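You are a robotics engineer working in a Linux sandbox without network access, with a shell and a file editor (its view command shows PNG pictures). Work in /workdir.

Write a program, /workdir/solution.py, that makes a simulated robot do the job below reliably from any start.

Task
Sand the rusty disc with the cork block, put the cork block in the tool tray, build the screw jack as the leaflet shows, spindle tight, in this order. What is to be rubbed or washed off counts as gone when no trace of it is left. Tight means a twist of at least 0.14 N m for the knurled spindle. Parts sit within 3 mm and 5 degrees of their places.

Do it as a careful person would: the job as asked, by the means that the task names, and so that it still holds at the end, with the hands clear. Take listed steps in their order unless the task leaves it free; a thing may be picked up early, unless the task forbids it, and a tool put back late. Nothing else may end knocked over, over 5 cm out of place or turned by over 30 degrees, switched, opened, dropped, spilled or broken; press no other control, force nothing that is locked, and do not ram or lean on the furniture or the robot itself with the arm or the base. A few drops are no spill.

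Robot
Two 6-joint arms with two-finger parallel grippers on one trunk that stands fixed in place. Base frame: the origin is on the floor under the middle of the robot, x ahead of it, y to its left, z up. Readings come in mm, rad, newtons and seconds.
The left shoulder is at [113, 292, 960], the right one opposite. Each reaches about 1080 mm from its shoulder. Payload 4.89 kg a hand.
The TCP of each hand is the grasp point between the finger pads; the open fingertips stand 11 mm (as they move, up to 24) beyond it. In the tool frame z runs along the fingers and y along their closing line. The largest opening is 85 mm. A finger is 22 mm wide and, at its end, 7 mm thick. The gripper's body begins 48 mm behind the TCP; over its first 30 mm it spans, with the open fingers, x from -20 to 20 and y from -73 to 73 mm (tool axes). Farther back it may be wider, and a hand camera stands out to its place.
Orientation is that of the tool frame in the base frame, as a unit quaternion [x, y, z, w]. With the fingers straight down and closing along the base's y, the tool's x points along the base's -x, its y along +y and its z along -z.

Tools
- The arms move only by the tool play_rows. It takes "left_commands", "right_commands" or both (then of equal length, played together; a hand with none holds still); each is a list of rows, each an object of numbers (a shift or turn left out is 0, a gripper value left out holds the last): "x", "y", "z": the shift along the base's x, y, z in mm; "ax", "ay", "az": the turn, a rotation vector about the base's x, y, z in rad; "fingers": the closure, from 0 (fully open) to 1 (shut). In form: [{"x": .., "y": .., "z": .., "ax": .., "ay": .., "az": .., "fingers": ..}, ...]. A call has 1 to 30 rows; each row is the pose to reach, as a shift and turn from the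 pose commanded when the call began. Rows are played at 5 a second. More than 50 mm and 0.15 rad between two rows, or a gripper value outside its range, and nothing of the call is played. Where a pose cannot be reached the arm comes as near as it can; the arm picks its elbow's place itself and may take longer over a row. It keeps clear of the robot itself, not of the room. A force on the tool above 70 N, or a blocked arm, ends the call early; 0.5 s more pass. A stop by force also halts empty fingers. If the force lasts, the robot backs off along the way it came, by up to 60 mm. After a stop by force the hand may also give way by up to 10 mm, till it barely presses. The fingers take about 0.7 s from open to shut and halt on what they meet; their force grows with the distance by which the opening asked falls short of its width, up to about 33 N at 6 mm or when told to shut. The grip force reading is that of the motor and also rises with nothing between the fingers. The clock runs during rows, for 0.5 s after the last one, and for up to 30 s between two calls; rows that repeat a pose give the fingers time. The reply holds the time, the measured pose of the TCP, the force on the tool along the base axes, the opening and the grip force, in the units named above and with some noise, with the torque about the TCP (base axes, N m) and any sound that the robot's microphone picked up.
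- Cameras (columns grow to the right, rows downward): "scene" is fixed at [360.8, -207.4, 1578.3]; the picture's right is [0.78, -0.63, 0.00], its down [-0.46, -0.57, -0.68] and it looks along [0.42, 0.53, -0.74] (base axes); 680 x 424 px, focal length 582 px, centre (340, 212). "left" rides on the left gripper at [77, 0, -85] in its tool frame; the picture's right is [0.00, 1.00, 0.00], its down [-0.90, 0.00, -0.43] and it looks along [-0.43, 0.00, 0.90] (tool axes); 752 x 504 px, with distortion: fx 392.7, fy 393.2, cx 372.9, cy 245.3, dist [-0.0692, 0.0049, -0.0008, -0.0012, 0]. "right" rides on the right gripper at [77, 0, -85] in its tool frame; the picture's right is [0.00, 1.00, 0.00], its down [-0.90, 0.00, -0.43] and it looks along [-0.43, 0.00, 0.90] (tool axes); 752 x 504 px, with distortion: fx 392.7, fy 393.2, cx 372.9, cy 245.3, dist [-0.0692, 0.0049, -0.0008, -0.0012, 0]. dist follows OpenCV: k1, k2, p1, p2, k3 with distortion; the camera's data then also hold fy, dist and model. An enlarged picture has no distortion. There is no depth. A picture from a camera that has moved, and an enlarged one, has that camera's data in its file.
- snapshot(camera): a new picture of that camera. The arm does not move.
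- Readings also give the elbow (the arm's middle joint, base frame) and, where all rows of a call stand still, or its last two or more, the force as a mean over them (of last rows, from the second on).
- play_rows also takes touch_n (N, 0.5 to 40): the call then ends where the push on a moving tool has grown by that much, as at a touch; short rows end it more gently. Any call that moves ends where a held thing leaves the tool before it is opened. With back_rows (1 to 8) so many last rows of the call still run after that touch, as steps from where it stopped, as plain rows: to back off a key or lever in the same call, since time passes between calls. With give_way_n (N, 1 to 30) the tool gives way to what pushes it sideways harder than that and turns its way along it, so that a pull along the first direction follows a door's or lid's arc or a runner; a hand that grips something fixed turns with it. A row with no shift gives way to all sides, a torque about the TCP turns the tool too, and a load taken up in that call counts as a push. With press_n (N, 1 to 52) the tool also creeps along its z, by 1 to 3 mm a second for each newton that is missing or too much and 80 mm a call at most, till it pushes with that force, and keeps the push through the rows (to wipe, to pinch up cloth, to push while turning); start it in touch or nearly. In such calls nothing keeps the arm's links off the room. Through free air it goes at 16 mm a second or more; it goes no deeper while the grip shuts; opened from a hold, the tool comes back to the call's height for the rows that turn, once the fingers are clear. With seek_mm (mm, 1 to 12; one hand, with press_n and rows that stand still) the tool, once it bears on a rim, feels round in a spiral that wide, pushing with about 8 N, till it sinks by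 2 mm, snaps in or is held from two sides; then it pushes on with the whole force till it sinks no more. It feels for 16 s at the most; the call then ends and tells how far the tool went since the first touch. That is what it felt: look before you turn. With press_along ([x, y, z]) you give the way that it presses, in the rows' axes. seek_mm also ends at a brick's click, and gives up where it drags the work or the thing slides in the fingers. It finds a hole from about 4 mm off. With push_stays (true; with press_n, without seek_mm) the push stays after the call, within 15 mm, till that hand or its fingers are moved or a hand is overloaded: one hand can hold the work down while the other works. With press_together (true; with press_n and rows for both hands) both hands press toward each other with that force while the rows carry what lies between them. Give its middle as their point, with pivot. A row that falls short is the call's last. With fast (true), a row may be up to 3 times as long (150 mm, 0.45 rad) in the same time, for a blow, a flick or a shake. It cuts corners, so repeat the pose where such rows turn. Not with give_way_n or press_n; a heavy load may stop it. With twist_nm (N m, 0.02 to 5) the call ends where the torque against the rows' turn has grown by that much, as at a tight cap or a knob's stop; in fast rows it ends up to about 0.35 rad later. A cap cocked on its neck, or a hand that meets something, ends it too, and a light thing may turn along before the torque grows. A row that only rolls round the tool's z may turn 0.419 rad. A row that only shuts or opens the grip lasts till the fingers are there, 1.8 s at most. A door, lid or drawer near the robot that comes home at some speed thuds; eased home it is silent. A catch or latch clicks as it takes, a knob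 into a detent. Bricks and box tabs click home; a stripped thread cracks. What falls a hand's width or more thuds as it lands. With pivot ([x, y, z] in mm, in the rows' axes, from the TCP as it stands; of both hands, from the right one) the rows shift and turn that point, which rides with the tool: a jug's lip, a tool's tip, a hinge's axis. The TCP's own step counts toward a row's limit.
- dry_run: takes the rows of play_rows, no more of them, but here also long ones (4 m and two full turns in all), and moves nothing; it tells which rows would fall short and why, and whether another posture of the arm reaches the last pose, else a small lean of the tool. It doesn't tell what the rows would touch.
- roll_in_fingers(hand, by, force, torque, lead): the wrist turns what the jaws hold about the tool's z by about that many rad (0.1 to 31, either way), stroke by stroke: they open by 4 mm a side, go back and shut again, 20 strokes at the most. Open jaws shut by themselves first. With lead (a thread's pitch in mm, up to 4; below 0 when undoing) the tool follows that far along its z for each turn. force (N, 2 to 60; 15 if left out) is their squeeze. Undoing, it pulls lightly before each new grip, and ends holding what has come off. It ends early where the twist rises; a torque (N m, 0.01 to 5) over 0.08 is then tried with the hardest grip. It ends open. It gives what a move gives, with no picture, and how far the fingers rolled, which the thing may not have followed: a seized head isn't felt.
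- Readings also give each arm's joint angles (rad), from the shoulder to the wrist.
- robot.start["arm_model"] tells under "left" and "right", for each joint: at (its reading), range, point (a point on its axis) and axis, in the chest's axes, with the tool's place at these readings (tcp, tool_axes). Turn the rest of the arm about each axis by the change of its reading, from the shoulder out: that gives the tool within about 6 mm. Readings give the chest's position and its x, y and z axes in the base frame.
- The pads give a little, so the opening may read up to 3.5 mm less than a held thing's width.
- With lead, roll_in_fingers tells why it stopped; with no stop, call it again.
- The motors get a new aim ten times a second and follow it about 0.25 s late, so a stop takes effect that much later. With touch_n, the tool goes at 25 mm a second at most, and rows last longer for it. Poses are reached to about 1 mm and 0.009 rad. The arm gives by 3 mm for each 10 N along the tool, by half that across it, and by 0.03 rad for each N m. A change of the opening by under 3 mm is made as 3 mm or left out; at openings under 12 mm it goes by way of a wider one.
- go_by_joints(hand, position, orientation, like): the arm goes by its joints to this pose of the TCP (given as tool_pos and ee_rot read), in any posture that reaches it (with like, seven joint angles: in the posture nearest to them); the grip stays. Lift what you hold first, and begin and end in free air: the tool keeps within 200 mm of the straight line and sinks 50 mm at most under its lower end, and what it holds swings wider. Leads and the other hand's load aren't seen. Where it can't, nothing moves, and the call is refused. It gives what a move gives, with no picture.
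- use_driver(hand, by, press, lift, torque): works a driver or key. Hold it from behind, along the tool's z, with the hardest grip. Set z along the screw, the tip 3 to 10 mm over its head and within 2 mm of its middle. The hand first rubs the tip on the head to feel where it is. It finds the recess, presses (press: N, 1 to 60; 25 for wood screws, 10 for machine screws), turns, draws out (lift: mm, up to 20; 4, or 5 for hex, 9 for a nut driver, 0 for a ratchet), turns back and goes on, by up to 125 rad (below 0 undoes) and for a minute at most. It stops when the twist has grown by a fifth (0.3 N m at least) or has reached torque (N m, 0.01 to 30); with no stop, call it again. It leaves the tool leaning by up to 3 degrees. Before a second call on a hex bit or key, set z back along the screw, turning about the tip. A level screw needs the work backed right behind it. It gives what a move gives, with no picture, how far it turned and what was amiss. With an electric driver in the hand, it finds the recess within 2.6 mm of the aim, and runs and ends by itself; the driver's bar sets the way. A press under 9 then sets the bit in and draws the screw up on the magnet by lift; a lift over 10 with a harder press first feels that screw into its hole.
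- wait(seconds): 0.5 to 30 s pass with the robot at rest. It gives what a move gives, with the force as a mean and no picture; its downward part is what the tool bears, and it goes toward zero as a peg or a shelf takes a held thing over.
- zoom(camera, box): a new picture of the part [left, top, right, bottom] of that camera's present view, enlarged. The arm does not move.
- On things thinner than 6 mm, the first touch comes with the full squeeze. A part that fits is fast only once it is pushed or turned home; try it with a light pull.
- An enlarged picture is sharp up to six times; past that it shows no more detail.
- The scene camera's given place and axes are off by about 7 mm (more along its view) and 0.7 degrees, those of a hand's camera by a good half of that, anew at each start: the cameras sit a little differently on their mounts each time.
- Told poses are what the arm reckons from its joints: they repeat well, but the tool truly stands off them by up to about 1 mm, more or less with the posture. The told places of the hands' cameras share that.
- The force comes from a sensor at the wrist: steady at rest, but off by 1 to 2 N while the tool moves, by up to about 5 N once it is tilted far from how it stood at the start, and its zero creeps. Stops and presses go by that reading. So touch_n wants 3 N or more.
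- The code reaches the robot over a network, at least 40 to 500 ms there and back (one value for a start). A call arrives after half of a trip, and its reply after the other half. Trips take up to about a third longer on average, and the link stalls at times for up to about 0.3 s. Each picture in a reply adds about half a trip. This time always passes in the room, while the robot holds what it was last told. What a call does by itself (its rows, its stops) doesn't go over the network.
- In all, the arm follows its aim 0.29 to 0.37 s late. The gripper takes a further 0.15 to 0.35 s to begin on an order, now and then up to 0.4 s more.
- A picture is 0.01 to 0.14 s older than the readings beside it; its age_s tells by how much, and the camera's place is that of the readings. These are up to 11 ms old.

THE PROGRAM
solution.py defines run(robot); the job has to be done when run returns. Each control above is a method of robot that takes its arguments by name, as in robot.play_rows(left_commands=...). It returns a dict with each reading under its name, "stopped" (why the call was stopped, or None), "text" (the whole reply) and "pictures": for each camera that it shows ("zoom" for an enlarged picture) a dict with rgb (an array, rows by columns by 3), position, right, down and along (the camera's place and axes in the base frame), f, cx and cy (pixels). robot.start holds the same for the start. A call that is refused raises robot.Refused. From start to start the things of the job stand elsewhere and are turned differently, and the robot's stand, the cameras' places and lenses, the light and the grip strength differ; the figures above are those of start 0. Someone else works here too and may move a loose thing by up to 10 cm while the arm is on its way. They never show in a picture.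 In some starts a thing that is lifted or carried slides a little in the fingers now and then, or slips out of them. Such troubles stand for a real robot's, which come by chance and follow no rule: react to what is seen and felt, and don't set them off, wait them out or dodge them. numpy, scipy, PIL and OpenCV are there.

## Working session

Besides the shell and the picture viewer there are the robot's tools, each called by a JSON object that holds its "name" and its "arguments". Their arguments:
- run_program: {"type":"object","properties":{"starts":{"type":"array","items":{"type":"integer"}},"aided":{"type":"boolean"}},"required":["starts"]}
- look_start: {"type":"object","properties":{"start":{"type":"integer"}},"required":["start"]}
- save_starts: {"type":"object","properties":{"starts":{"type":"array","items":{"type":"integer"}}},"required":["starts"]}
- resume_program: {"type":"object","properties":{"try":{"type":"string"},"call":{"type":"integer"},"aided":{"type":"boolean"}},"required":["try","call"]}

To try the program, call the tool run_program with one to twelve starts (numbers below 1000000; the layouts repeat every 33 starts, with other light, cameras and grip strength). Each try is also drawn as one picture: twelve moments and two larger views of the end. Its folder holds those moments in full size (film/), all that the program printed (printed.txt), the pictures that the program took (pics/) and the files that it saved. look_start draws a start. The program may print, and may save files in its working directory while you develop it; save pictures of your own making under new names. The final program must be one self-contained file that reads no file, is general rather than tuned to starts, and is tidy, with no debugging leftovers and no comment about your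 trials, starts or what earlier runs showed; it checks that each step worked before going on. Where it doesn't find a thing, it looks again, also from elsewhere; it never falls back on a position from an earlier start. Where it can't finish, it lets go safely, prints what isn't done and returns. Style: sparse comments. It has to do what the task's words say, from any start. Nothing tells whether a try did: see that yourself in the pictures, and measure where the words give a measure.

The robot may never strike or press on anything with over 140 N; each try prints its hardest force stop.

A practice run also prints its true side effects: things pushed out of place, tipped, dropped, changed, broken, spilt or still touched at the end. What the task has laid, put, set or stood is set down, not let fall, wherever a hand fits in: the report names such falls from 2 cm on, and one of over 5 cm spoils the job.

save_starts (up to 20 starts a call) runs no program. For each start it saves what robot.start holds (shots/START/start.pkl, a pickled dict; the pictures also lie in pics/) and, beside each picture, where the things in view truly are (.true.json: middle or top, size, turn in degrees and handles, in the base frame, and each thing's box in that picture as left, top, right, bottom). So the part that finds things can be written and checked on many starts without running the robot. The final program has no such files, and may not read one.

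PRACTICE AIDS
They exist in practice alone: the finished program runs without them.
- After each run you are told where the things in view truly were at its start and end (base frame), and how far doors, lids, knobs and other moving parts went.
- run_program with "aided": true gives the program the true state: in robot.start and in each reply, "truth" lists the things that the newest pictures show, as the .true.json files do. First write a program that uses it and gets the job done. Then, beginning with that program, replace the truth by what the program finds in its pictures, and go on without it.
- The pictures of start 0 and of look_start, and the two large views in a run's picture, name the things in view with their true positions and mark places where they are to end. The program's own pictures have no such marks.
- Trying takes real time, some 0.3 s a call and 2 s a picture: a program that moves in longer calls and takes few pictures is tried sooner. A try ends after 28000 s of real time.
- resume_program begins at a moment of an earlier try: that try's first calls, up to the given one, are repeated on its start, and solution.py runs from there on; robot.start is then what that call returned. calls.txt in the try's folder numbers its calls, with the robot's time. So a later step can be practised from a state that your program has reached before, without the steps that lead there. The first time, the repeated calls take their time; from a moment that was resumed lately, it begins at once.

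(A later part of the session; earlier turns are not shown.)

```bash
cd /workdir && ls dev dev/src && wc -l dev/src/*.py && cat dev/mk.sh dev/log.py && cat dev/src/a_kin.py dev/src/b_shapes.py
```

```text
dev:
S.py
a.txt
arm0.py
b.txt
cal1.py
e1.py
e2.py
e3.py
e4.py
e5.py
e6.py
fits.pkl
kin.py
lib0.py
log.py
m.png
mk.sh
mont.py
mounts.pkl
o1.py
o2.py
o3.py
o4.py
o5.py
o6.py
o7.py
par.sh
sheet.py
sheet0.png
sheet1.png
sheet2.png
src
t1.py
t2.py
t3.py
t4.py
t4.txt
t5.py
t6.py
t7.py
t8.py
t9.py
tab.py
util.py

dev/src:
a_kin.py
b_shapes.py
c_arm.py
d_view.py
e_fit.py
f_plan.py
g_scene.py
h_job.py
   96 dev/src/a_kin.py
  189 dev/src/b_shapes.py
  113 dev/src/c_arm.py
  143 dev/src/d_view.py
  115 dev/src/e_fit.py
  121 dev/src/f_plan.py
  199 dev/src/g_scene.py
  325 dev/src/h_job.py
 1301 total
#!/bin/bash
cd /workdir; cat dev/src/*.py dev/log.py $1 > solution.py; python3 -c "import ast;ast.parse(open('solution.py').read())"


def LOG(*a):
    import time
    def f(x):
        if isinstance(x, np.ndarray): return np.array2string(x, precision=2, suppress_small=True)
        if isinstance(x, float): return f"{x:.2f}"
        return str(x)
    with open("log.txt", "a") as o: print(f"[{NCALL[0]}]", *map(f, a), file=o)
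NCALL = [0]
_run = run
def run(robot):
    import traceback, builtins
    class P:
        def __getattr__(s, k):
            v = getattr(robot, k)
            if k in ("start", "Refused"): return v
            def g(*a, **kw):
                NCALL[0] += 1
                return v(*a, **kw)
            return g
    global print
    def print(*a, **k):
        if "file" not in k: LOG("PRINT", *a)
        builtins.print(*a, **k)
    try: _run(P())
    except Exception:
        LOG(traceback.format_exc()); builtins.print(traceback.format_exc()[-500:])
from functools import cached_property, lru_cache
from itertools import combinations, product

import cv2
import numpy as np
from scipy.optimize import least_squares
from scipy.spatial.transform import Rotation

UP = np.array([0.0, 0.0, 1.0])
DOWN = np.diag([-1.0, 1.0, -1.0])


def unit(v):
    return v / np.linalg.norm(v, axis=-1, keepdims=True)


def turn(vector):
    return Rotation.from_rotvec(np.array(vector, float)).as_matrix()


def turn_z(angle):
    return turn(UP * angle)


def turn_between(a, b):
    return Rotation.from_matrix(b @ a.T).as_rotvec()


def heading(v):
    return np.arctan2(v[1], v[0])


def level(angle):
    return np.array([np.cos(angle), np.sin(angle), 0.0])


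def wrap(angle):
    return (angle + np.pi) % (2 * np.pi) - np.pi


class Kinematics:
    """Closed-form kinematics of one arm, for the posture in which it starts."""

    def __init__(self, model, chest):
        points = np.array(model["point"])[[0, 1, 3, 4, 5, 6]] + chest
        across = np.array(model["axis"][1])
        self.base = points[0]
        self.offset = (points[4] - points[0]) @ across
        self.side = np.sign(self.offset)
        flat = points - np.outer(points @ across, across)
        _, self.upper, self.fore, _, _ = np.linalg.norm(np.diff(flat, axis=0), axis=1)
        wrist_axis = np.array(model["axis"][5])
        self.wrist = abs((points[5] - points[4]) @ wrist_axis)
        self.tool = np.linalg.norm(np.cross(model["tcp"] + chest - points[4], wrist_axis))
        self.limits = np.array(model["range"])[[0, 1, 3, 4, 5, 6]]

    def joints(self, position, axes, spare=0.0):
        """Joint angles for a tool pose, or None where it is out of reach."""
        along = axes[:, 2]
        centre = position - self.tool * along - self.base
        radius = np.hypot(*centre[:2])
        if radius < 250:
            return None
        swing = heading(centre) - np.arcsin(self.offset / radius)
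        ahead, across = level(swing), level(swing + np.pi / 2)
        link = unit(np.cross(along, across))
        out, up = (centre - self.wrist * link) @ ahead, (centre - self.wrist * link)[2]
        bend = (out ** 2 + up ** 2 - self.upper ** 2 - self.fore ** 2) / (2 * self.upper * self.fore)
        if abs(bend) > 1:
            return None
        elbow = np.arccos(bend)
        shoulder = np.arctan2(out, up) - np.arctan2(self.fore * np.sin(elbow), self.upper + self.fore * bend)
        pitch = shoulder + elbow + wrap(np.pi / 2 - np.arctan2(link @ ahead, link[2]))
        roll = np.arctan2(link @ axes[:, 1], -link @ axes[:, 0])
        q = np.array([self.side * swing, shoulder, elbow, pitch,
                      np.arccos(self.side * across @ along), self.side * roll])
        inside = (q >= self.limits[:, 0] + spare) & (q <= self.limits[:, 1] - spare)
        return q if inside.all() else None

    def chain(self, q):
        """Elbow, forearm end, the two wrist centres, and the tool's position and axes."""
        swing = self.side * q[0]
        ahead, across = level(swing), level(swing + np.pi / 2)
        upper, fore, link = (np.sin(a) * ahead + np.cos(a) * UP
                             for a in (q[1], q[1] + q[2], q[1] + q[2] - q[3] + np.pi / 2))
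        elbow = self.base + self.upper * upper
        forearm_end = elbow + self.fore * fore
        first = forearm_end + self.offset * across
        second = first + self.wrist * link
        along = self.side * np.cos(q[4]) * across + np.sin(q[4]) * np.cross(across, link)
        x = turn(along * self.side * q[5]) @ -link
        return (elbow, forearm_end, first, second, second + self.tool * along,
                np.column_stack([x, np.cross(along, x), along]))

    def pose(self, q):
        return self.chain(q)[4:]


def circle(radius, z, x=0.0, y=0.0):
    angles = np.linspace(0, 2 * np.pi, int(np.clip(2.4 * radius, 10, 56)), endpoint=False)
    cos, sin = np.cos(angles), np.sin(angles)
    return np.column_stack([x + radius * cos, y + radius * sin, z + 0 * cos, -sin, cos, 0 * cos])


def segment(a, b, pitch=4.0):
    a, b = np.array(a, float), np.array(b, float)
    count = max(2, int(np.linalg.norm(b - a) / pitch))
    points = np.linspace(a, b, 2 * count + 1)[1::2]
    return np.hstack([points, np.tile(unit(b - a), (count, 1))])


def rectangle(half_x, half_y, z, corner=2.0):
    x, y = half_x - corner, half_y - corner
    return np.vstack([[*segment([-x, s * half_y, z], [x, s * half_y, z]),
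                       *segment([s * half_x, -y, z], [s * half_x, y, z])] for s in (-1, 1)])


def corners(half_x, half_y):
    return [(a * half_x, b * half_y) for a in (-1, 1) for b in (-1, 1)]


def spots(radii, z):
    return np.vstack([circle(radius, z)[:, :3] for radius in radii])


def lattice(half_x, half_y, pitch):
    x, y = np.meshgrid(np.arange(-half_x, half_x + 0.1, pitch), np.arange(-half_y, half_y + 0.1, pitch))
    return np.column_stack([x.ravel(), y.ravel(), 0 * x.ravel()])


def patch(half_x, half_y, z):
    return np.array([[x, y, z] for x in np.linspace(-half_x, half_x, 7) for y in np.linspace(-half_y, half_y, 5)])


class Shape:
    """A thing's solids, the edges that show in pictures and sample points of its colour, in its own frame.

    Boxes are (x, y, z0, z1, half_x, half_y) and drums (x, y, z0, z1, radius); flanks are the drums
    (z0, z1, radius) about the z axis whose outlines show.
    """

    def __init__(self, boxes=(), drums=(), edges=(), flanks=(), colour=None, skin=None):
        solids = [(*box, 0.0) for box in boxes] + [(*drum[:4], 0.0, 0.0, drum[4]) for drum in drums]
        x, y, z0, z1, half_x, half_y, self.radii = np.array(solids, float).T
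        self.centres = np.column_stack([x, y, (z0 + z1) / 2])
        self.halves = np.column_stack([half_x, half_y, (z1 - z0) / 2])
        self.extent = np.max(np.linalg.norm(abs(self.centres) + self.halves, axis=1) + self.radii)
        self.edges = np.vstack([np.zeros((0, 6)), *edges])
        self.flanks, self.colour, self.skin = flanks, colour, skin

    def distance(self, points):
        d = abs(points[:, None] - self.centres) - self.halves
        flat = np.hypot(np.maximum(d[..., 0], 0), np.maximum(d[..., 1], 0))
        flat += np.minimum(np.maximum(d[..., 0], d[..., 1]), 0) - self.radii
        outside = np.hypot(np.maximum(flat, 0), np.maximum(d[..., 2], 0))
        return (outside + np.minimum(np.maximum(flat, d[..., 2]), 0)).min(axis=1)

    def halo(self, axes):
        """Offsets to level points just beside the shape when it is turned to these axes."""
        points = lattice(self.extent + 8, self.extent + 8, self.extent / 12) + UP * (self.skin @ axes[2]).mean()
        gaps = np.min([self.distance((points + UP * z) @ axes) for z in (-20, -10, 0, 10)], axis=0)
        points = points[(gaps > 4) & (gaps < 10)]
        return points[::len(points) // 30 + 1]

    def outline(self, eye):
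        lines = [self.edges]
        for z0, z1, radius in self.flanks:
            spread = np.arccos(min(radius / max(np.hypot(*eye[:2]), 1e-6), 1.0))
            if spread > 0.5:
                for foot in (radius * level(heading(eye) + s * spread) for s in (-1, 1)):
                    lines.append(segment(foot + z0 * UP, foot + z1 * UP, 2.0))
        return np.vstack(lines)


# The fixtures and the tray have their origin at table level; the spindle's z runs from thread to pin.
SHAPES = {
    "body": Shape(
        boxes=[(0, 0, 0, 5, 55, 55)],
        drums=[(0, 0, 5, 14, 40), (0, 0, 14, 18, 34), (0, 0, 18, 32, 28), (0, 0, 32, 47, 25), (0, 0, 47, 61, 22),
               (0, 0, 61, 76, 23), *[(x, y, 5, 10, 5.5) for x, y in corners(45, 45)]],
        edges=[circle(23, 76), circle(10.2, 75.6), circle(40, 14.2), circle(40, 6), rectangle(54.8, 54.8, 5.4),
               *[circle(5.3, 10, x, y) for x, y in corners(45, 45)]],
        colour="red", skin=np.vstack([spots([14, 20], 76), spots([37], 16)])),
    "holder": Shape(
        boxes=[(0, 0, 0, 5, 45, 45)],
        drums=[(0, 0, 5, 20, 22), *[(x, y, 5, 24, 4.3) for x, y in corners(20.3, 20.3)],
               *[(x, y, 5, 10, 5.5) for x, y in corners(35, 35)]],
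        edges=[rectangle(45, 45, 5.4), circle(24.7, 26.8), *[circle(5.3, 10, x, y) for x, y in corners(35, 35)]],
        colour="wood", skin=spots([8, 20], 27)),
    "rack": Shape(
        boxes=[(0, 0, 0, 28, 80, 30), (0, 0, 0, 3, 15, 51)],
        drums=[(-40, 0, 28, 39, 5), (0, 42, 3, 6, 4.5), (0, -42, 3, 6, 4.5)],
        edges=[rectangle(80, 30, 27.6), rectangle(80, 30, 0.5), circle(11.6, 28, 55), circle(5.1, 38.7, -40)],
        colour="wood", skin=patch(74, 25, 28)),
    "tray": Shape(
        boxes=[(0, 0, 0, 4, 62.5, 47.5), *[(s * 61, 0, 0, 14, 1.5, 47.5) for s in (-1, 1)],
               *[(0, s * 46, 0, 14, 62.5, 1.5) for s in (-1, 1)]],
        edges=[rectangle(62.4, 47.4, 13.6, 12), rectangle(59.8, 44.8, 13.6, 12)],
        colour="yellow", skin=patch(54, 39, 5)),
    "block": Shape(
        boxes=[(0, 0, -16, 16, 40, 24)],
        edges=[rectangle(39.6, 23.4, 14.6, 3), rectangle(39.8, 23.9, -15.5, 3),
               *[segment([x, y, -12], [x, y, 12]) for x, y in corners(39.3, 23.3)]],
        colour="wood", skin=patch(35, 19, 16)),
    "disc": Shape(
        drums=[(0, 0, -3.5, 3.5, 25)], edges=[circle(24.7, 3.3)],
        colour="metal", skin=spots([6, 13, 21], 3.5)),
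    "ring": Shape(
        drums=[(0, 0, -5.5, 5.5, 16)], flanks=[(-4.5, 4.5, 16)],
        edges=[circle(15.8, 4.8), circle(15.8, -4.8), circle(6.7, 5), circle(6.7, -5)],
        colour="yellow", skin=spots([9.5, 13], 5.5)),
    "saddle": Shape(
        drums=[(0, 0, 3.5, 14, 29), (0, 0, -14, 3.5, 14)], flanks=[(4, 13, 29), (-14, 3, 14)],
        edges=[circle(29, 13.6), circle(25.9, 13.6), circle(29, 4), circle(14, -14)],
        colour="red", skin=spots([8, 17, 26], 14)),
    "spindle": Shape(
        drums=[(0, 0, -8, 8, 20), (0, 0, -31, -8, 10), (0, 0, 8, 36, 6)],
        flanks=[(-8, 8, 19.8), (-30, -9, 9.8), (9, 34, 6)],
        edges=[circle(19.8, -8), circle(19.8, 8), circle(9.5, -30.8), circle(4.8, 36)],
        colour="steel", skin=np.vstack([spots([15], -4)[::4], spots([15], 4)[2::4], spots([6], -16)[::3],
                                        spots([6], -26)[::3], np.outer(range(12, 34, 3), UP)])),
}

# Room to leave free around the job, in a frame at the foot of the jack with x toward the leaflet:
# the table, the wall, the furniture beyond the table's right end and the bench to the left.
ROOM = Shape(boxes=[(0, 0, -200, 0, 2000, 2000), (780, 0, 0, 2000, 500, 2000),
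                    (200, -870, 0, 230, 440, 500), (300, -950, 0, 700, 380, 500),
                    (-700, 820, 0, 90, 490, 500), (-390, 450, 0, 190, 130, 200)])
LEAFLET = Shape(boxes=[(-100, 0, 0, 340, 100, 320)])
LEAFLET_AXES = turn([0, 0.55, 0]) @ turn_z(np.pi)


class Thing:
    def __init__(self, name, position, axes, shape=None):
        self.name, self.position, self.axes = name, np.array(position, float), axes
        self.shape = shape or SHAPES[name]

    def at(self, position=None, axes=None):
        return Thing(self.name, self.position if position is None else position,
                     self.axes if axes is None else axes, self.shape)

    def place(self, points):
        return self.position + np.asarray(points, float) @ self.axes.T

    def local(self, points):
        return (points - self.position) @ self.axes

    def distance(self, points):
        return self.shape.distance(self.local(points))

    @property
    def axis(self):
        return self.axes[:, 2]


def fingertip(gap):
    """How far the fingertips stand beyond the TCP."""
    return np.sqrt(57 ** 2 - (gap / 2 - 6.3) ** 2) - 33


@lru_cache
def hand_spheres(gap):
    """The hand as spheres (x, y, z, radius) in the tool frame."""
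    tip, half = fingertip(gap), gap / 2
    finger = [(x, half + y, tip - 0.5, 0.5) for x in (-10, 0, 10) for y in (0.5, 6.5)]
    finger += [(x, half + 3.5, tip - z, 3.5) for x in (-7.5, 0, 7.5) for z in np.arange(4, 38, 6)]
    finger += [(x, half + 9, tip - z, 4) for x in (-4, 4) for z in np.arange(10, 42, 6)]
    for x in (-1, 1):
        finger += [(8 * x, half + y, tip - z, 9) for y, z in ((8, 47), (17, 50), (26, 53))]
        finger += list(np.linspace((12 * x, half + 6, tip - 48, 9), (12 * x, 13, -80, 9), 5))
        finger += list(np.linspace((7 * x, half + 26, tip - 53, 10), (7 * x, 61, -82, 10), 5))
    finger += [(0, 10, -70, 22), (0, 22, -85, 23), (-40, 8, -98, 20), (-40, 8, -110, 20)]
    rest = [(31 * np.cos(a), 31 * np.sin(a), -106, 11) for a in np.arange(0, 6.2, 0.52)]
    rest += [(81, 0, -101, 25), (55, 0, -114, 12), (0, 0, -135, 44), (0, 0, -170, 48), (0, 0, -205, 50)]
    return np.vstack([finger, np.array(finger) * [1, -1, 1, 1], rest])


def clearance(spheres, things):
    least = np.inf
    for thing in things:
        near = spheres[np.linalg.norm(spheres[:, :3] - thing.position, axis=1)
                       < thing.shape.extent + spheres[:, 3] + 30]
        if len(near):
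            least = min(least, (thing.distance(near[:, :3]) - near[:, 3]).min())
    return min(least, 30.0)
```

```bash
cd /workdir && cat dev/src/c_arm.py dev/src/d_view.py
```

```text
CAMERA = np.array([77.0, 0.0, -85.0])
CAMERA_TILT = 0.445
CAMERA_AXES = turn([0, -CAMERA_TILT, 0]) @ turn_z(np.pi / 2)
OPEN = 85.0
JOINTS = [0, 1, 3, 4, 5, 6]


class Trouble(Exception):
    """A step did not work and may be tried again."""


class Misheld(Trouble):
    """The thing in the hand has to be set down and taken anew."""


def tool_axes(yaw, lean=0.0, toward=0.0):
    """Fingers down with the camera looking along yaw, then tipped so that they point toward a heading."""
    return turn(-lean * level(toward + np.pi / 2)) @ turn_z(yaw) @ DOWN


class Arm:
    def __init__(self, robot, hand):
        self.robot, self.hand = robot, hand
        self.kinematics = Kinematics(robot.start["arm_model"][hand], np.array(robot.start["chest position"]))
        self.note(robot.start)

    def note(self, reply):
        self.position = np.array(reply[self.hand + "_tool_pos"])
        self.axes = Rotation.from_quat(reply[self.hand + "_ee_rot"]).as_matrix()
        self.q = np.array(reply[self.hand + "_joint angles"])[JOINTS]
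        self.gap = reply[self.hand + "_finger_gap"]
        self.force = np.array(reply[self.hand + "_contact_force"])
        return reply

    def play(self, poses, gap=None, **options):
        rows = []
        for position, axes in poses:
            values = [*(position - self.position), *turn_between(self.axes, axes)]
            rows.append(dict(zip(("x", "y", "z", "ax", "ay", "az"), map(float, values))))
            if gap is not None:
                rows[-1]["fingers"] = float(np.clip(1 - gap / OPEN, 0, 1))
        return self.note(self.robot.play_rows(**{self.hand + "_commands": rows}, **options))["stopped"]

    def line(self, position, axes=None, step=30.0, rest=0, **options):
        axes = self.axes if axes is None else axes
        shift, rotation = position - self.position, turn_between(self.axes, axes)
        count = min(int(max(np.linalg.norm(shift) / step, np.linalg.norm(rotation) / 0.1)) + 1, 30 - rest)
        parts = np.r_[np.arange(1, count + 1) / count, np.ones(rest)]
        return self.play([(self.position + t * shift, turn(t * rotation) @ self.axes) for t in parts], **options)

    def settle(self, position, axes):
        for _ in range(3):
            if np.linalg.norm(position - self.position) < 0.2 and np.linalg.norm(turn_between(self.axes, axes)) < 0.003:
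                break
            self.line(position, axes, step=10, rest=1)

    def grip(self, gap):
        self.play([(self.position, self.axes)] * 4, gap)

    def viewpoint(self, target, distance, spin, slant, row, things, load=None):
        """Joint angles from which the camera looks at a target, about as far turned and slanted as asked."""
        outward, options = heading(target - self.kinematics.base), []
        for yaw, lean, off_row in product(np.radians(range(-165, 166, 30)), np.radians(range(-15, 46, 15)), (0, 0.1)):
            axes = tool_axes(outward + yaw, lean, outward)
            sight = axes @ CAMERA_AXES @ [0, np.sin(row - off_row), np.cos(row - off_row)]
            q = self.kinematics.joints(target - distance * sight - axes @ CAMERA, axes, 0.1)
            if q is not None:
                cost = abs(np.arccos(-sight[2]) - slant) + off_row + 0.05 * abs(q - self.q).max()
                options.append((cost + (0 if spin is None else abs(yaw - spin)), q))
        for _, q in sorted(options, key=lambda option: option[0]):
            if clearance(self.spheres(q, self.gap, load), things) > 20:
                return q
        return None

    def follow(self, path, gap=None):
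        """Goes along a finely sampled path of joint angles."""
        fine = [self.kinematics.pose(q) for q in path]
        poses, last = [], (self.position, self.axes)
        for pose, ahead in zip(fine, fine[1:]):
            if np.linalg.norm(ahead[0] - last[0]) > 42 or np.linalg.norm(turn_between(last[1], ahead[1])) > 0.135:
                poses.append(pose)
                last = pose
        poses += [fine[-1]] * 2
        for part in np.array_split(np.arange(len(poses)), (len(poses) - 1) // 22 + 1):
            stopped = self.play([poses[i] for i in part], gap)
            if stopped:
                return stopped

    def spheres(self, q, gap, load=None):
        """The arm as spheres in the base frame; load is a held thing, placed in the tool frame."""
        elbow, forearm_end, first, second, position, axes = self.kinematics.chain(q)
        hand = hand_spheres(round(gap))
        if load is not None:
            hand = np.vstack([hand, np.pad(load.place(load.shape.edges[:, :3]), ((0, 0), (0, 1)))])
        links = [(*p, 70) for p in (*np.linspace(elbow, forearm_end, 7), first, second)]
        return np.vstack([np.column_stack([position + hand[:, :3] @ axes.T, hand[:, 3]]), links])

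    def route(self, goal, things, gap, load=None):
        """The lowest arc of joint angles to the goal that keeps clear of things, or None."""
        ends = [clearance(self.spheres(q, gap, load), things) for q in (self.q, goal)]
        for rise in (0.0, 0.04, 0.08, 0.13, 0.2, 0.3):
            lift = np.array([0, -rise, 0, -rise, 0, 0])
            marks = np.array([self.q, self.q + lift, goal + lift, goal])
            lengths = abs(np.diff(marks, axis=0)) @ [900, 900, 600, 340, 240, 100] + 1e-6
            along = np.r_[0, np.cumsum(lengths)]
            stations = np.linspace(0, along[-1], int(along[-1] / 3) + 2)
            path = np.column_stack([np.interp(stations, along, joint) for joint in marks.T])
            wanted = np.minimum(np.minimum(ends[0] - 1 + stations / 8, ends[1] - 1 + stations[::-1] / 8), 14)
            if all(clearance(self.spheres(q, gap, load), things) >= need for q, need in zip(path[::4], wanted[::4])):
                return path
        return None


# Colour classes as ranges of log(red / green) and log(green / blue).
COLOURS = {"red": ((0.5, 9), (-0.3, 0.4)), "yellow": ((0.0, 0.45), (0.56, 9)), "wood": ((0.12, 0.5), (0.13, 0.56)),
           "steel": ((-0.16, 0.2), (-0.16, 0.2)), "metal": ((-0.16, 0.5), (-0.16, 0.56))}


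def sample(image, pixels):
    flat = np.resize(pixels.astype(np.float32), (pixels.size // 2048 + 1, 1024, 2))
    values = cv2.remap(image, flat, None, cv2.INTER_LINEAR).reshape(-1, *image.shape[2:])
    return values[:pixels.size // 2].reshape(*pixels.shape[:-1], *image.shape[2:])


def vivid(tones):
    return tones + 3 * (tones - tones.mean(axis=-1, keepdims=True))


class View:
    """A picture with its camera. With a gap it is a hand camera's, and the fingers are masked."""

    def __init__(self, picture, gap=None, mount=np.zeros(6)):
        self.picture, self.gap = picture, gap
        self.rgb = np.asarray(picture["rgb"], np.uint8)
        self.tone = np.log(cv2.GaussianBlur(self.rgb.astype(np.float32), (0, 0), 0.8) + 15)
        self.focal = np.array([picture["f"], picture.get("fy", picture["f"])])
        self.centre = np.array([picture["cx"], picture["cy"]])
        self.lens = np.array(picture.get("dist", np.zeros(5)), float)
        frame = Rotation.from_matrix(np.transpose([picture[k] for k in ("right", "down", "along")])).as_matrix()
        self.eye, self.frame = picture["position"] + frame @ mount[:3], frame @ turn(mount[3:] / 500)
        self.free = np.pad(np.ones(np.subtract(self.rgb.shape[:2], 8), np.float32), 4)
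        if gap is not None:
            spheres = hand_spheres(round(gap))
            spheres = spheres[spheres[:, 2] > -56]
            points = ((spheres[:, :3] - CAMERA) @ CAMERA_AXES - mount[:3]) @ turn(mount[3:] / 500)
            for pixel, radius in zip(self.pixels(points), (spheres[:, 3] + 1.5) * self.focal[0] / points[:, 2]):
                cv2.circle(self.free, pixel.astype(int).tolist(), int(radius), 0, -1)

    def pixels(self, points):
        flat = np.clip(points[..., :2] / np.maximum(points[..., 2:], 1), -1.6, 1.6)
        square = (flat ** 2).sum(axis=-1, keepdims=True)
        k1, k2, p1, p2, k3 = self.lens
        scale = 1 + square * (k1 + square * (k2 + square * k3)) + 2 * flat @ [[p2], [p1]]
        return (flat * scale + square * [p2, p1]) * self.focal + self.centre

    def project(self, points):
        return self.pixels((points - self.eye) @ self.frame)

    def bearings(self, pixels):
        flat = cv2.undistortPoints(((pixels - self.centre) / self.focal)[:, None], np.eye(3), self.lens)[:, 0]
        return unit(np.column_stack([flat, np.ones(len(flat))]))

    def sees(self, points, things=()):
        seen = sample(self.free, self.project(points)) > 0.9
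        steps = np.r_[np.arange(1.2, 10, 1.1), np.arange(11, 40, 2.5), np.arange(41, 130, 5)]
        for thing in things:
            rays = unit(self.eye - points)
            near = seen & (np.linalg.norm(np.cross(thing.position - points, rays), axis=1) < thing.shape.extent)
            probes = points[near, None] + rays[near, None] * steps[:, None]
            seen[near] = thing.distance(probes.reshape(-1, 3)).reshape(-1, len(steps)).min(axis=1) > -0.45
        return seen

    def support(self, points, tangents, rough=False):
        """How well the picture's edges run along these short lines, from -1 to 1."""
        pixels = self.project(points)
        x, y = np.moveaxis(self.project(points + 0.3 * tangents) - pixels, -1, 0)
        grain = sample(self.rough_grain if rough else self.grain, pixels)
        return (grain[..., 0] * (x * x - y * y) + grain[..., 1] * 2 * x * y) / (x * x + y * y + 1e-9)

    def edge_offsets(self, pixels, normals, reach):
        """The signed distances to the likeliest edge along each normal, and their weights."""
        offsets = np.arange(-round(reach) - 1, round(reach) + 1.1, 0.5)
        profile = vivid(np.exp(0.6 * sample(self.tone, pixels[:, None] + offsets[:, None] * normals[:, None])))
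        slope = np.linalg.norm(profile[:, 2:] - profile[:, :-2], axis=2)
        before, middle, after = slope[:, :-2], slope[:, 1:-1], slope[:, 2:]
        merit = ((middle >= before) & (middle > after)) * middle / (middle + 1.0) / (1 + (offsets[2:-2] / reach) ** 2 * 2)
        best = np.arange(len(pixels)), merit.argmax(axis=1)
        fine = 0.25 * (before - after)[best] / np.minimum((before + after - 2 * middle)[best], -1e-6)
        weights = (merit[best] > 0) * middle[best] ** 2 / (middle[best] ** 2 + 0.5 ** 2)
        return offsets[2:-2][best[1]] + np.clip(fine, -0.25, 0.25), weights

    @cached_property
    def chroma(self):
        return -np.diff(self.tone, axis=2)

    @cached_property
    def colours(self):
        return {name: np.all([(low < self.chroma[..., i]) & (self.chroma[..., i] < high)
                              for i, (low, high) in enumerate(ranges)], axis=0).astype(np.float32)
                for name, ranges in COLOURS.items()}

    @cached_property
    def grain(self):
        """The direction of the edges as a doubled angle, scaled by how clear they are."""
        dx, dy = (cv2.Sobel(vivid(self.tone), cv2.CV_32F, *order, scale=1 / 8) for order in ((1, 0), (0, 1)))
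        xx, yy, xy = (cv2.GaussianBlur(p.mean(axis=2), (0, 0), 1.0) for p in (dx * dx, dy * dy, dx * dy))
        return np.dstack([yy - xx, -2 * xy]) * (self.free / (xx + yy + 0.02 ** 2))[..., None]

    @cached_property
    def rough_grain(self):
        return cv2.GaussianBlur(self.grain, (0, 0), 1.6)

    def salience(self, colour, size):
        """Where a colour shows; grey metal shows as a patch under this size that is warmer than the table."""
        if colour not in ("steel", "metal"):
            return self.colours[colour]
        warmth = cv2.GaussianBlur(self.chroma.sum(axis=2), (0, 0), 1.0)
        excess = cv2.morphologyEx(warmth, cv2.MORPH_TOPHAT, np.ones((size, size), np.uint8))
        return self.colours[colour] * np.clip((excess - 0.03) / 0.15, 0, 1)

    @cached_property
    def features(self):
        grey = cv2.cvtColor(self.rgb, cv2.COLOR_RGB2GRAY)
        mask = cv2.erode(self.free, np.ones((15, 15))).astype(np.uint8)
        points, descriptors = cv2.SIFT_create(1500, contrastThreshold=0.015).detectAndCompute(grey, mask)
        return self.bearings(np.array([p.pt for p in points]) - 0.25), descriptors


def calibrate(views):
    """The hand camera's true seat on its mount, from features that several views share."""
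    matches = []
    for (i, one), (j, other) in combinations(enumerate(views), 2):
        for best, second in cv2.BFMatcher().knnMatch(one.features[1], other.features[1], k=2):
            if best.distance < 0.75 * second.distance:
                matches.append((i, j, *one.features[0][best.queryIdx], *other.features[0][best.trainIdx]))
    matches = np.array(matches)

    def misses(mount, rows):
        eyes = np.array([view.eye + view.frame @ mount[:3] for view in views])
        frames = np.array([view.frame for view in views]) @ turn(mount[3:] / 500)
        i, j = rows[:, :2].astype(int).T
        a, b = np.einsum("nij,nj->ni", frames[i], rows[:, 2:5]), np.einsum("nij,nj->ni", frames[j], rows[:, 5:])
        between, normal = eyes[j] - eyes[i], np.cross(a, b)
        sine = np.linalg.norm(normal, axis=1) + 1e-9
        depths = np.array([(np.cross(between, ray) * normal).sum(axis=1) for ray in (a, b)]) / sine ** 2
        error = (between * normal).sum(axis=1) / sine / (np.hypot(*depths) + 1e-9) * views[0].focal[0]
        return error, (depths.min(axis=0) > 100) & (depths.max(axis=0) < 1500) & (sine > 0.08)

    mount = np.zeros(6)
    for limit in (25, 8, 3, 1.5):
        error, sound = misses(mount, matches)
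        good = matches[sound & (abs(error) < limit)]
        mount = least_squares(lambda m: np.r_[misses(m, good)[0], m / 20], mount, loss="cauchy", f_scale=limit / 4).x
    return mount
```

```bash
cd /workdir && cat dev/src/e_fit.py dev/src/f_plan.py
```

```text
def visible_outline(view, thing, others):
    lines = thing.shape.outline(thing.local(view.eye))
    points, tangents = thing.place(lines[:, :3]), lines[:, 3:] @ thing.axes.T
    seen = view.sees(points, [thing, *others])
    return points[seen], tangents[seen]


def fit(thing, views, others=(), spread=(5, 5, 2, 0.1, 0.1, 0.3), frame=np.eye(3), reach=4.0):
    """Moves a thing's outline onto the edges in the views.

    Spread tells how far off it may be, as shifts and turns along the axes of frame.
    """
    first, change, stiffness = thing, np.zeros(6), np.diag(np.array(spread, float) ** -2)
    for share in (1, 1, 1, 0.7, 0.5, 0.35, 0.25, 0.2, 0.15):
        normal_matrix, pull = stiffness.copy(), -stiffness @ change
        for view in views:
            points, tangents = visible_outline(view, thing, others)
            if len(points) < 6:
                continue
            pixels = view.project(points)
            normals = unit(view.project(points + 0.1 * tangents) - pixels + 1e-9) @ [[0, 1], [-1, 0]]
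            window = max(2.0, share * reach * view.focal[0] / np.linalg.norm(thing.position - view.eye))
            offsets, weights = view.edge_offsets(pixels, normals, window)
            weights *= 0.4 / (1 + (offsets / (0.35 * window)) ** 2)
            shifts = ((view.project(points[:, None] + 0.1 * frame.T) - pixels[:, None]) * normals[:, None]).sum(2) * 10
            slopes = np.hstack([shifts, np.cross((points - thing.position) @ frame, shifts)])
            normal_matrix += slopes.T @ (slopes * weights[:, None])
            pull += slopes.T @ (weights * offsets)
        change += np.linalg.solve(normal_matrix, pull)
        thing = first.at(first.position + frame @ change[:3], turn(frame @ change[3:]) @ first.axes)
    return thing


def likeness(thing, views, others=()):
    """How well the views bear a thing out, by its edges and its colour, from about 0 to 1."""
    edges, colours = [], []
    for view in views:
        edges += list(view.support(*visible_outline(view, thing, others)))
        if thing.shape.colour:
            skin = thing.place(thing.shape.skin)
            skin = skin[view.sees(skin, others)]
            colours += list(sample(view.colours[thing.shape.colour], view.project(skin)))
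    enough = 0.25 * len(thing.shape.edges)
    return np.sum(edges) / max(len(edges), enough) * (np.mean(colours) if colours else 1.0)


def seen_mean(views, images, points):
    """For each row of points, the mean of the views' images where these show them."""
    total = weight = 0
    for view, image in zip(views, images):
        pixels = view.project(points)
        free = sample(view.free, pixels)
        total, weight = total + (sample(image, pixels) * free).mean(axis=1), weight + free.mean(axis=1)
    return total / np.maximum(weight, 1.0)


def scan(name, views, stances, others=(), tries=5, **options):
    """The likeness and fitted pose of the best match; stances are pairs of (positions, list of axes)."""
    shape, poses = SHAPES[name], []
    height = stances[0][0][:, 2].mean()
    maps = [view.salience(shape.colour, int(1.2 * shape.extent * view.focal[0] / max(abs(view.eye[2] - height), 100)))
            for view in views]

    def contrast(positions, inside, outside):
        share, around = (seen_mean(views, maps, positions[:, None] + points) for points in (inside, outside))
        return share - 0.8 * around

    for positions, turns in stances:
        promise = contrast(positions, spots([11], 0)[::3], spots([shape.extent + 4], 0)[::4])
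        positions = positions[np.argsort(-promise)[:700]]
        for axes in turns if len(positions) else []:
            score = contrast(positions, shape.skin[::len(shape.skin) // 30 + 1] @ axes.T, shape.halo(axes))
            for i in np.argsort(-score)[:8]:
                poses.append((score[i], positions[i], axes))
    poses = sorted(poses, key=lambda pose: -pose[0])[:150]
    for n, (score, position, axes) in enumerate(poses):
        supports = []
        for view in views:
            lines = shape.outline((view.eye - position) @ axes)
            points = position + lines[:, :3] @ axes.T
            supports += list(view.support(points, lines[:, 3:] @ axes.T, rough=True)[view.sees(points)])
        poses[n] = (score + np.sum(supports) / max(len(supports), 20), position, axes)
    results, tried = [(0.0, None)], []
    for _, position, axes in sorted(poses, key=lambda pose: -pose[0]):
        if all(np.linalg.norm(position - p) > 8 or np.linalg.norm(turn_between(axes, a)) > 0.3 for p, a in tried):
            tried.append((position, axes))
            thing = fit(Thing(name, position, axes), views, others, **options)
            results.append((likeness(thing, views, others), thing))
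            if len(tried) == tries:
                break
    return max(results, key=lambda result: result[0])


def lying(angle, rise=0.0):
    """Axes whose z points along a heading, raised above the level by an angle."""
    return turn_z(angle) @ turn([0, np.pi / 2 - rise, 0])


def spins(count, sweep=2 * np.pi, axes=np.eye(3)):
    return [turn_z(angle) @ axes for angle in np.linspace(0, sweep, count, endpoint=False)]


# The ways a thing can rest: the height of its origin and its possible axes.
RESTS = {
    "holder": [(0, spins(12, np.pi / 2))],
    "rack": [(0, spins(72))],
    "tray": [(0, spins(30, np.pi))],
    "block": [(16, spins(24, np.pi))],
    "disc": [(3.5, spins(1))],
    "ring": [(5.5, spins(1))],
    "saddle": [(14, spins(1))],
    "spindle": [(20.5, [axes for rise in (0, 0.43, -0.45) for axes in spins(30, axes=lying(0, rise))])],
}


class Hold:
    """A way to hold a thing: the tool's axes in the thing's frame, and how far the fingertips pass a site on it."""

    def __init__(self, name, cost, site, axes, width, bite=0.0):
        tcp = site + axes[:, 2] * (bite - fingertip(width))
        self.cost, self.width, self.load = cost, width, Thing(name, -tcp @ axes, axes.T)


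def leaning(lean, roll=0.0):
    return turn([0, lean, 0]) @ DOWN @ turn_z(roll)


def top_holds(name, width, lowest, offsets=(0,)):
    """Holds from above whose lowest fingertip corner is at a given height on the thing."""
    for lean, offset in product((0, 0.2, -0.2, 0.38, -0.38, 0.55, -0.55), offsets):
        site = np.array([offset, 0, lowest + 5 * abs(np.sin(lean))]) + 6 * np.sign(lean) * leaning(lean)[:, 0]
        yield Hold(name, 4 * abs(lean) + abs(offset) / 15, site, leaning(lean), width)


def spindle_holds():
    for lean, roll in product((0.78, 0.6, 0.95, 1.13, 0.43), (0, np.pi)):
        yield Hold("spindle", 2 * abs(lean - 0.8) + roll / 3, 0 * UP, leaning(-lean, roll), 40, 11)
    yield from top_holds("spindle", 40, -5)


def spindle_shifts():
    """Holds that only serve to move the lying spindle out of a tight spot."""
    for roll in (0, np.pi):
        yield Hold("spindle", 0, 0 * UP, leaning(-np.pi / 2, roll), 40, 11)
        yield Hold("spindle", 1, 21 * UP, leaning(-np.pi / 2, roll), 12, 8)
        yield Hold("spindle", 0.5, 0 * UP, leaning(-np.pi / 2, roll + np.pi / 2), 16, -11.5)
        yield Hold("spindle", 1, 2.5 * UP, leaning(-np.pi / 2, roll + np.pi / 2), 67, 8)


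HOLDS = {
    "block": list(top_holds("block", 48, -5, (0, 12, -12, 24, -24))),
    "disc": list(top_holds("disc", 50, -1.5)),
    "ring": list(top_holds("ring", 32, -3)),
    "saddle": list(top_holds("saddle", 58, -3)),
    "spindle": list(spindle_holds()),
}
SHIFTS = {**HOLDS, "spindle": list(spindle_shifts())}
STANDOFF = 70.0


def alike(thing):
    """The poses in which a thing looks the same."""
    count = 2 if thing.name == "block" else 24
    return [thing.at(axes=thing.axes @ spin) for spin in spins(count)]


def hand_for(load, thing):
    axes = thing.axes @ load.axes.T
    return thing.position - axes @ load.position, axes


class Planner:
    """Weighs holds and goals by reach and by the room that the arm has among things."""

    def __init__(self, arm, things):
        self.arm, self.things = arm, things

    def room(self, position, axes, gap, load=None, more=()):
        q = self.arm.kinematics.joints(position, axes, 0.06)
        return -np.inf if q is None else clearance(self.arm.spheres(q, gap, load), [*self.things, *more])

    def effort(self, position, axes, start):
        q = self.arm.kinematics.joints(position, axes, 0.06)
        if q is None:
            return np.inf, None
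        return 0.12 * abs(q - start).max() + 3 * max(0.6 - q[2], 0) + 2 * max(abs(q[4] - np.pi / 2) - 0.7, 0), q

    def ways_to_take(self, thing, hold):
        for pose in alike(thing):
            position, axes = hand_for(hold.load, pose)
            cost, q = self.effort(position, axes, self.arm.q)
            if q is None or axes[2, 2] > -0.4 or self.room(position, axes, hold.width) < 0.8:
                continue
            for slack in (16, 10, 6):
                gap = min(hold.width + slack, OPEN)
                way = [position - back * axes[:, 2] for back in (0, 12, 30, 50, STANDOFF)]
                if all(self.room(p, axes, gap, more=[thing]) > 0.8 for p in way):
                    ease = min(self.room(position + up * UP, axes, gap) for up in (5, 25, 50))
                    if ease > 0.8:
                        yield cost + 3 * abs(axes[2, 1]) + (16 - slack) / 8 + max(6 - ease, 0) / 4, q, pose, gap
                        break

    def way_to_put(self, load, width, goals, start):
        """The cheapest goal that a held thing can be brought to, with its cost."""
        options = [(goal.cost + self.effort(*hand_for(load, goal.pose), start)[0], goal) for goal in goals]
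        for cost, goal in sorted(options, key=lambda option: option[0]):
            if np.isinf(cost):
                break
            position, axes = hand_for(load, goal.pose)
            places = [position + 4 * UP + goal.pose.axes @ shift for shift in goal.sway]
            if all(self.room(p, axes, gap, None if goal.entry else load) > 2
                   for p in [*places, position + (goal.entry + 35) * UP] for gap in (width, width + 12)):
                return cost, goal
        return np.inf, None

    def choose(self, thing, holds, errands):
        """The best (hold, pose, opening) that serves one goal of each errand, or None."""
        best = (np.inf, None)
        for hold in sorted(holds, key=lambda hold: hold.cost):
            if hold.cost > best[0]:
                break
            ways = list(self.ways_to_take(thing, hold))
            if ways:
                cost, q, pose, gap = min(ways, key=lambda way: way[0])
                cost += hold.cost + sum(self.way_to_put(hold.load, hold.width, goals, q)[0] for goals in errands)
                best = min(best, (cost, (hold, pose, gap)), key=lambda option: option[0])
        return best[1]


class Goal:
    """A pose to bring a thing to; entry is how deep it goes in or over, and sway where it has to move about."""

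    def __init__(self, pose, entry=0.0, cost=0.0, sway=((0, 0, 0),)):
        self.pose, self.entry, self.cost, self.sway = pose, entry, cost, sway
```

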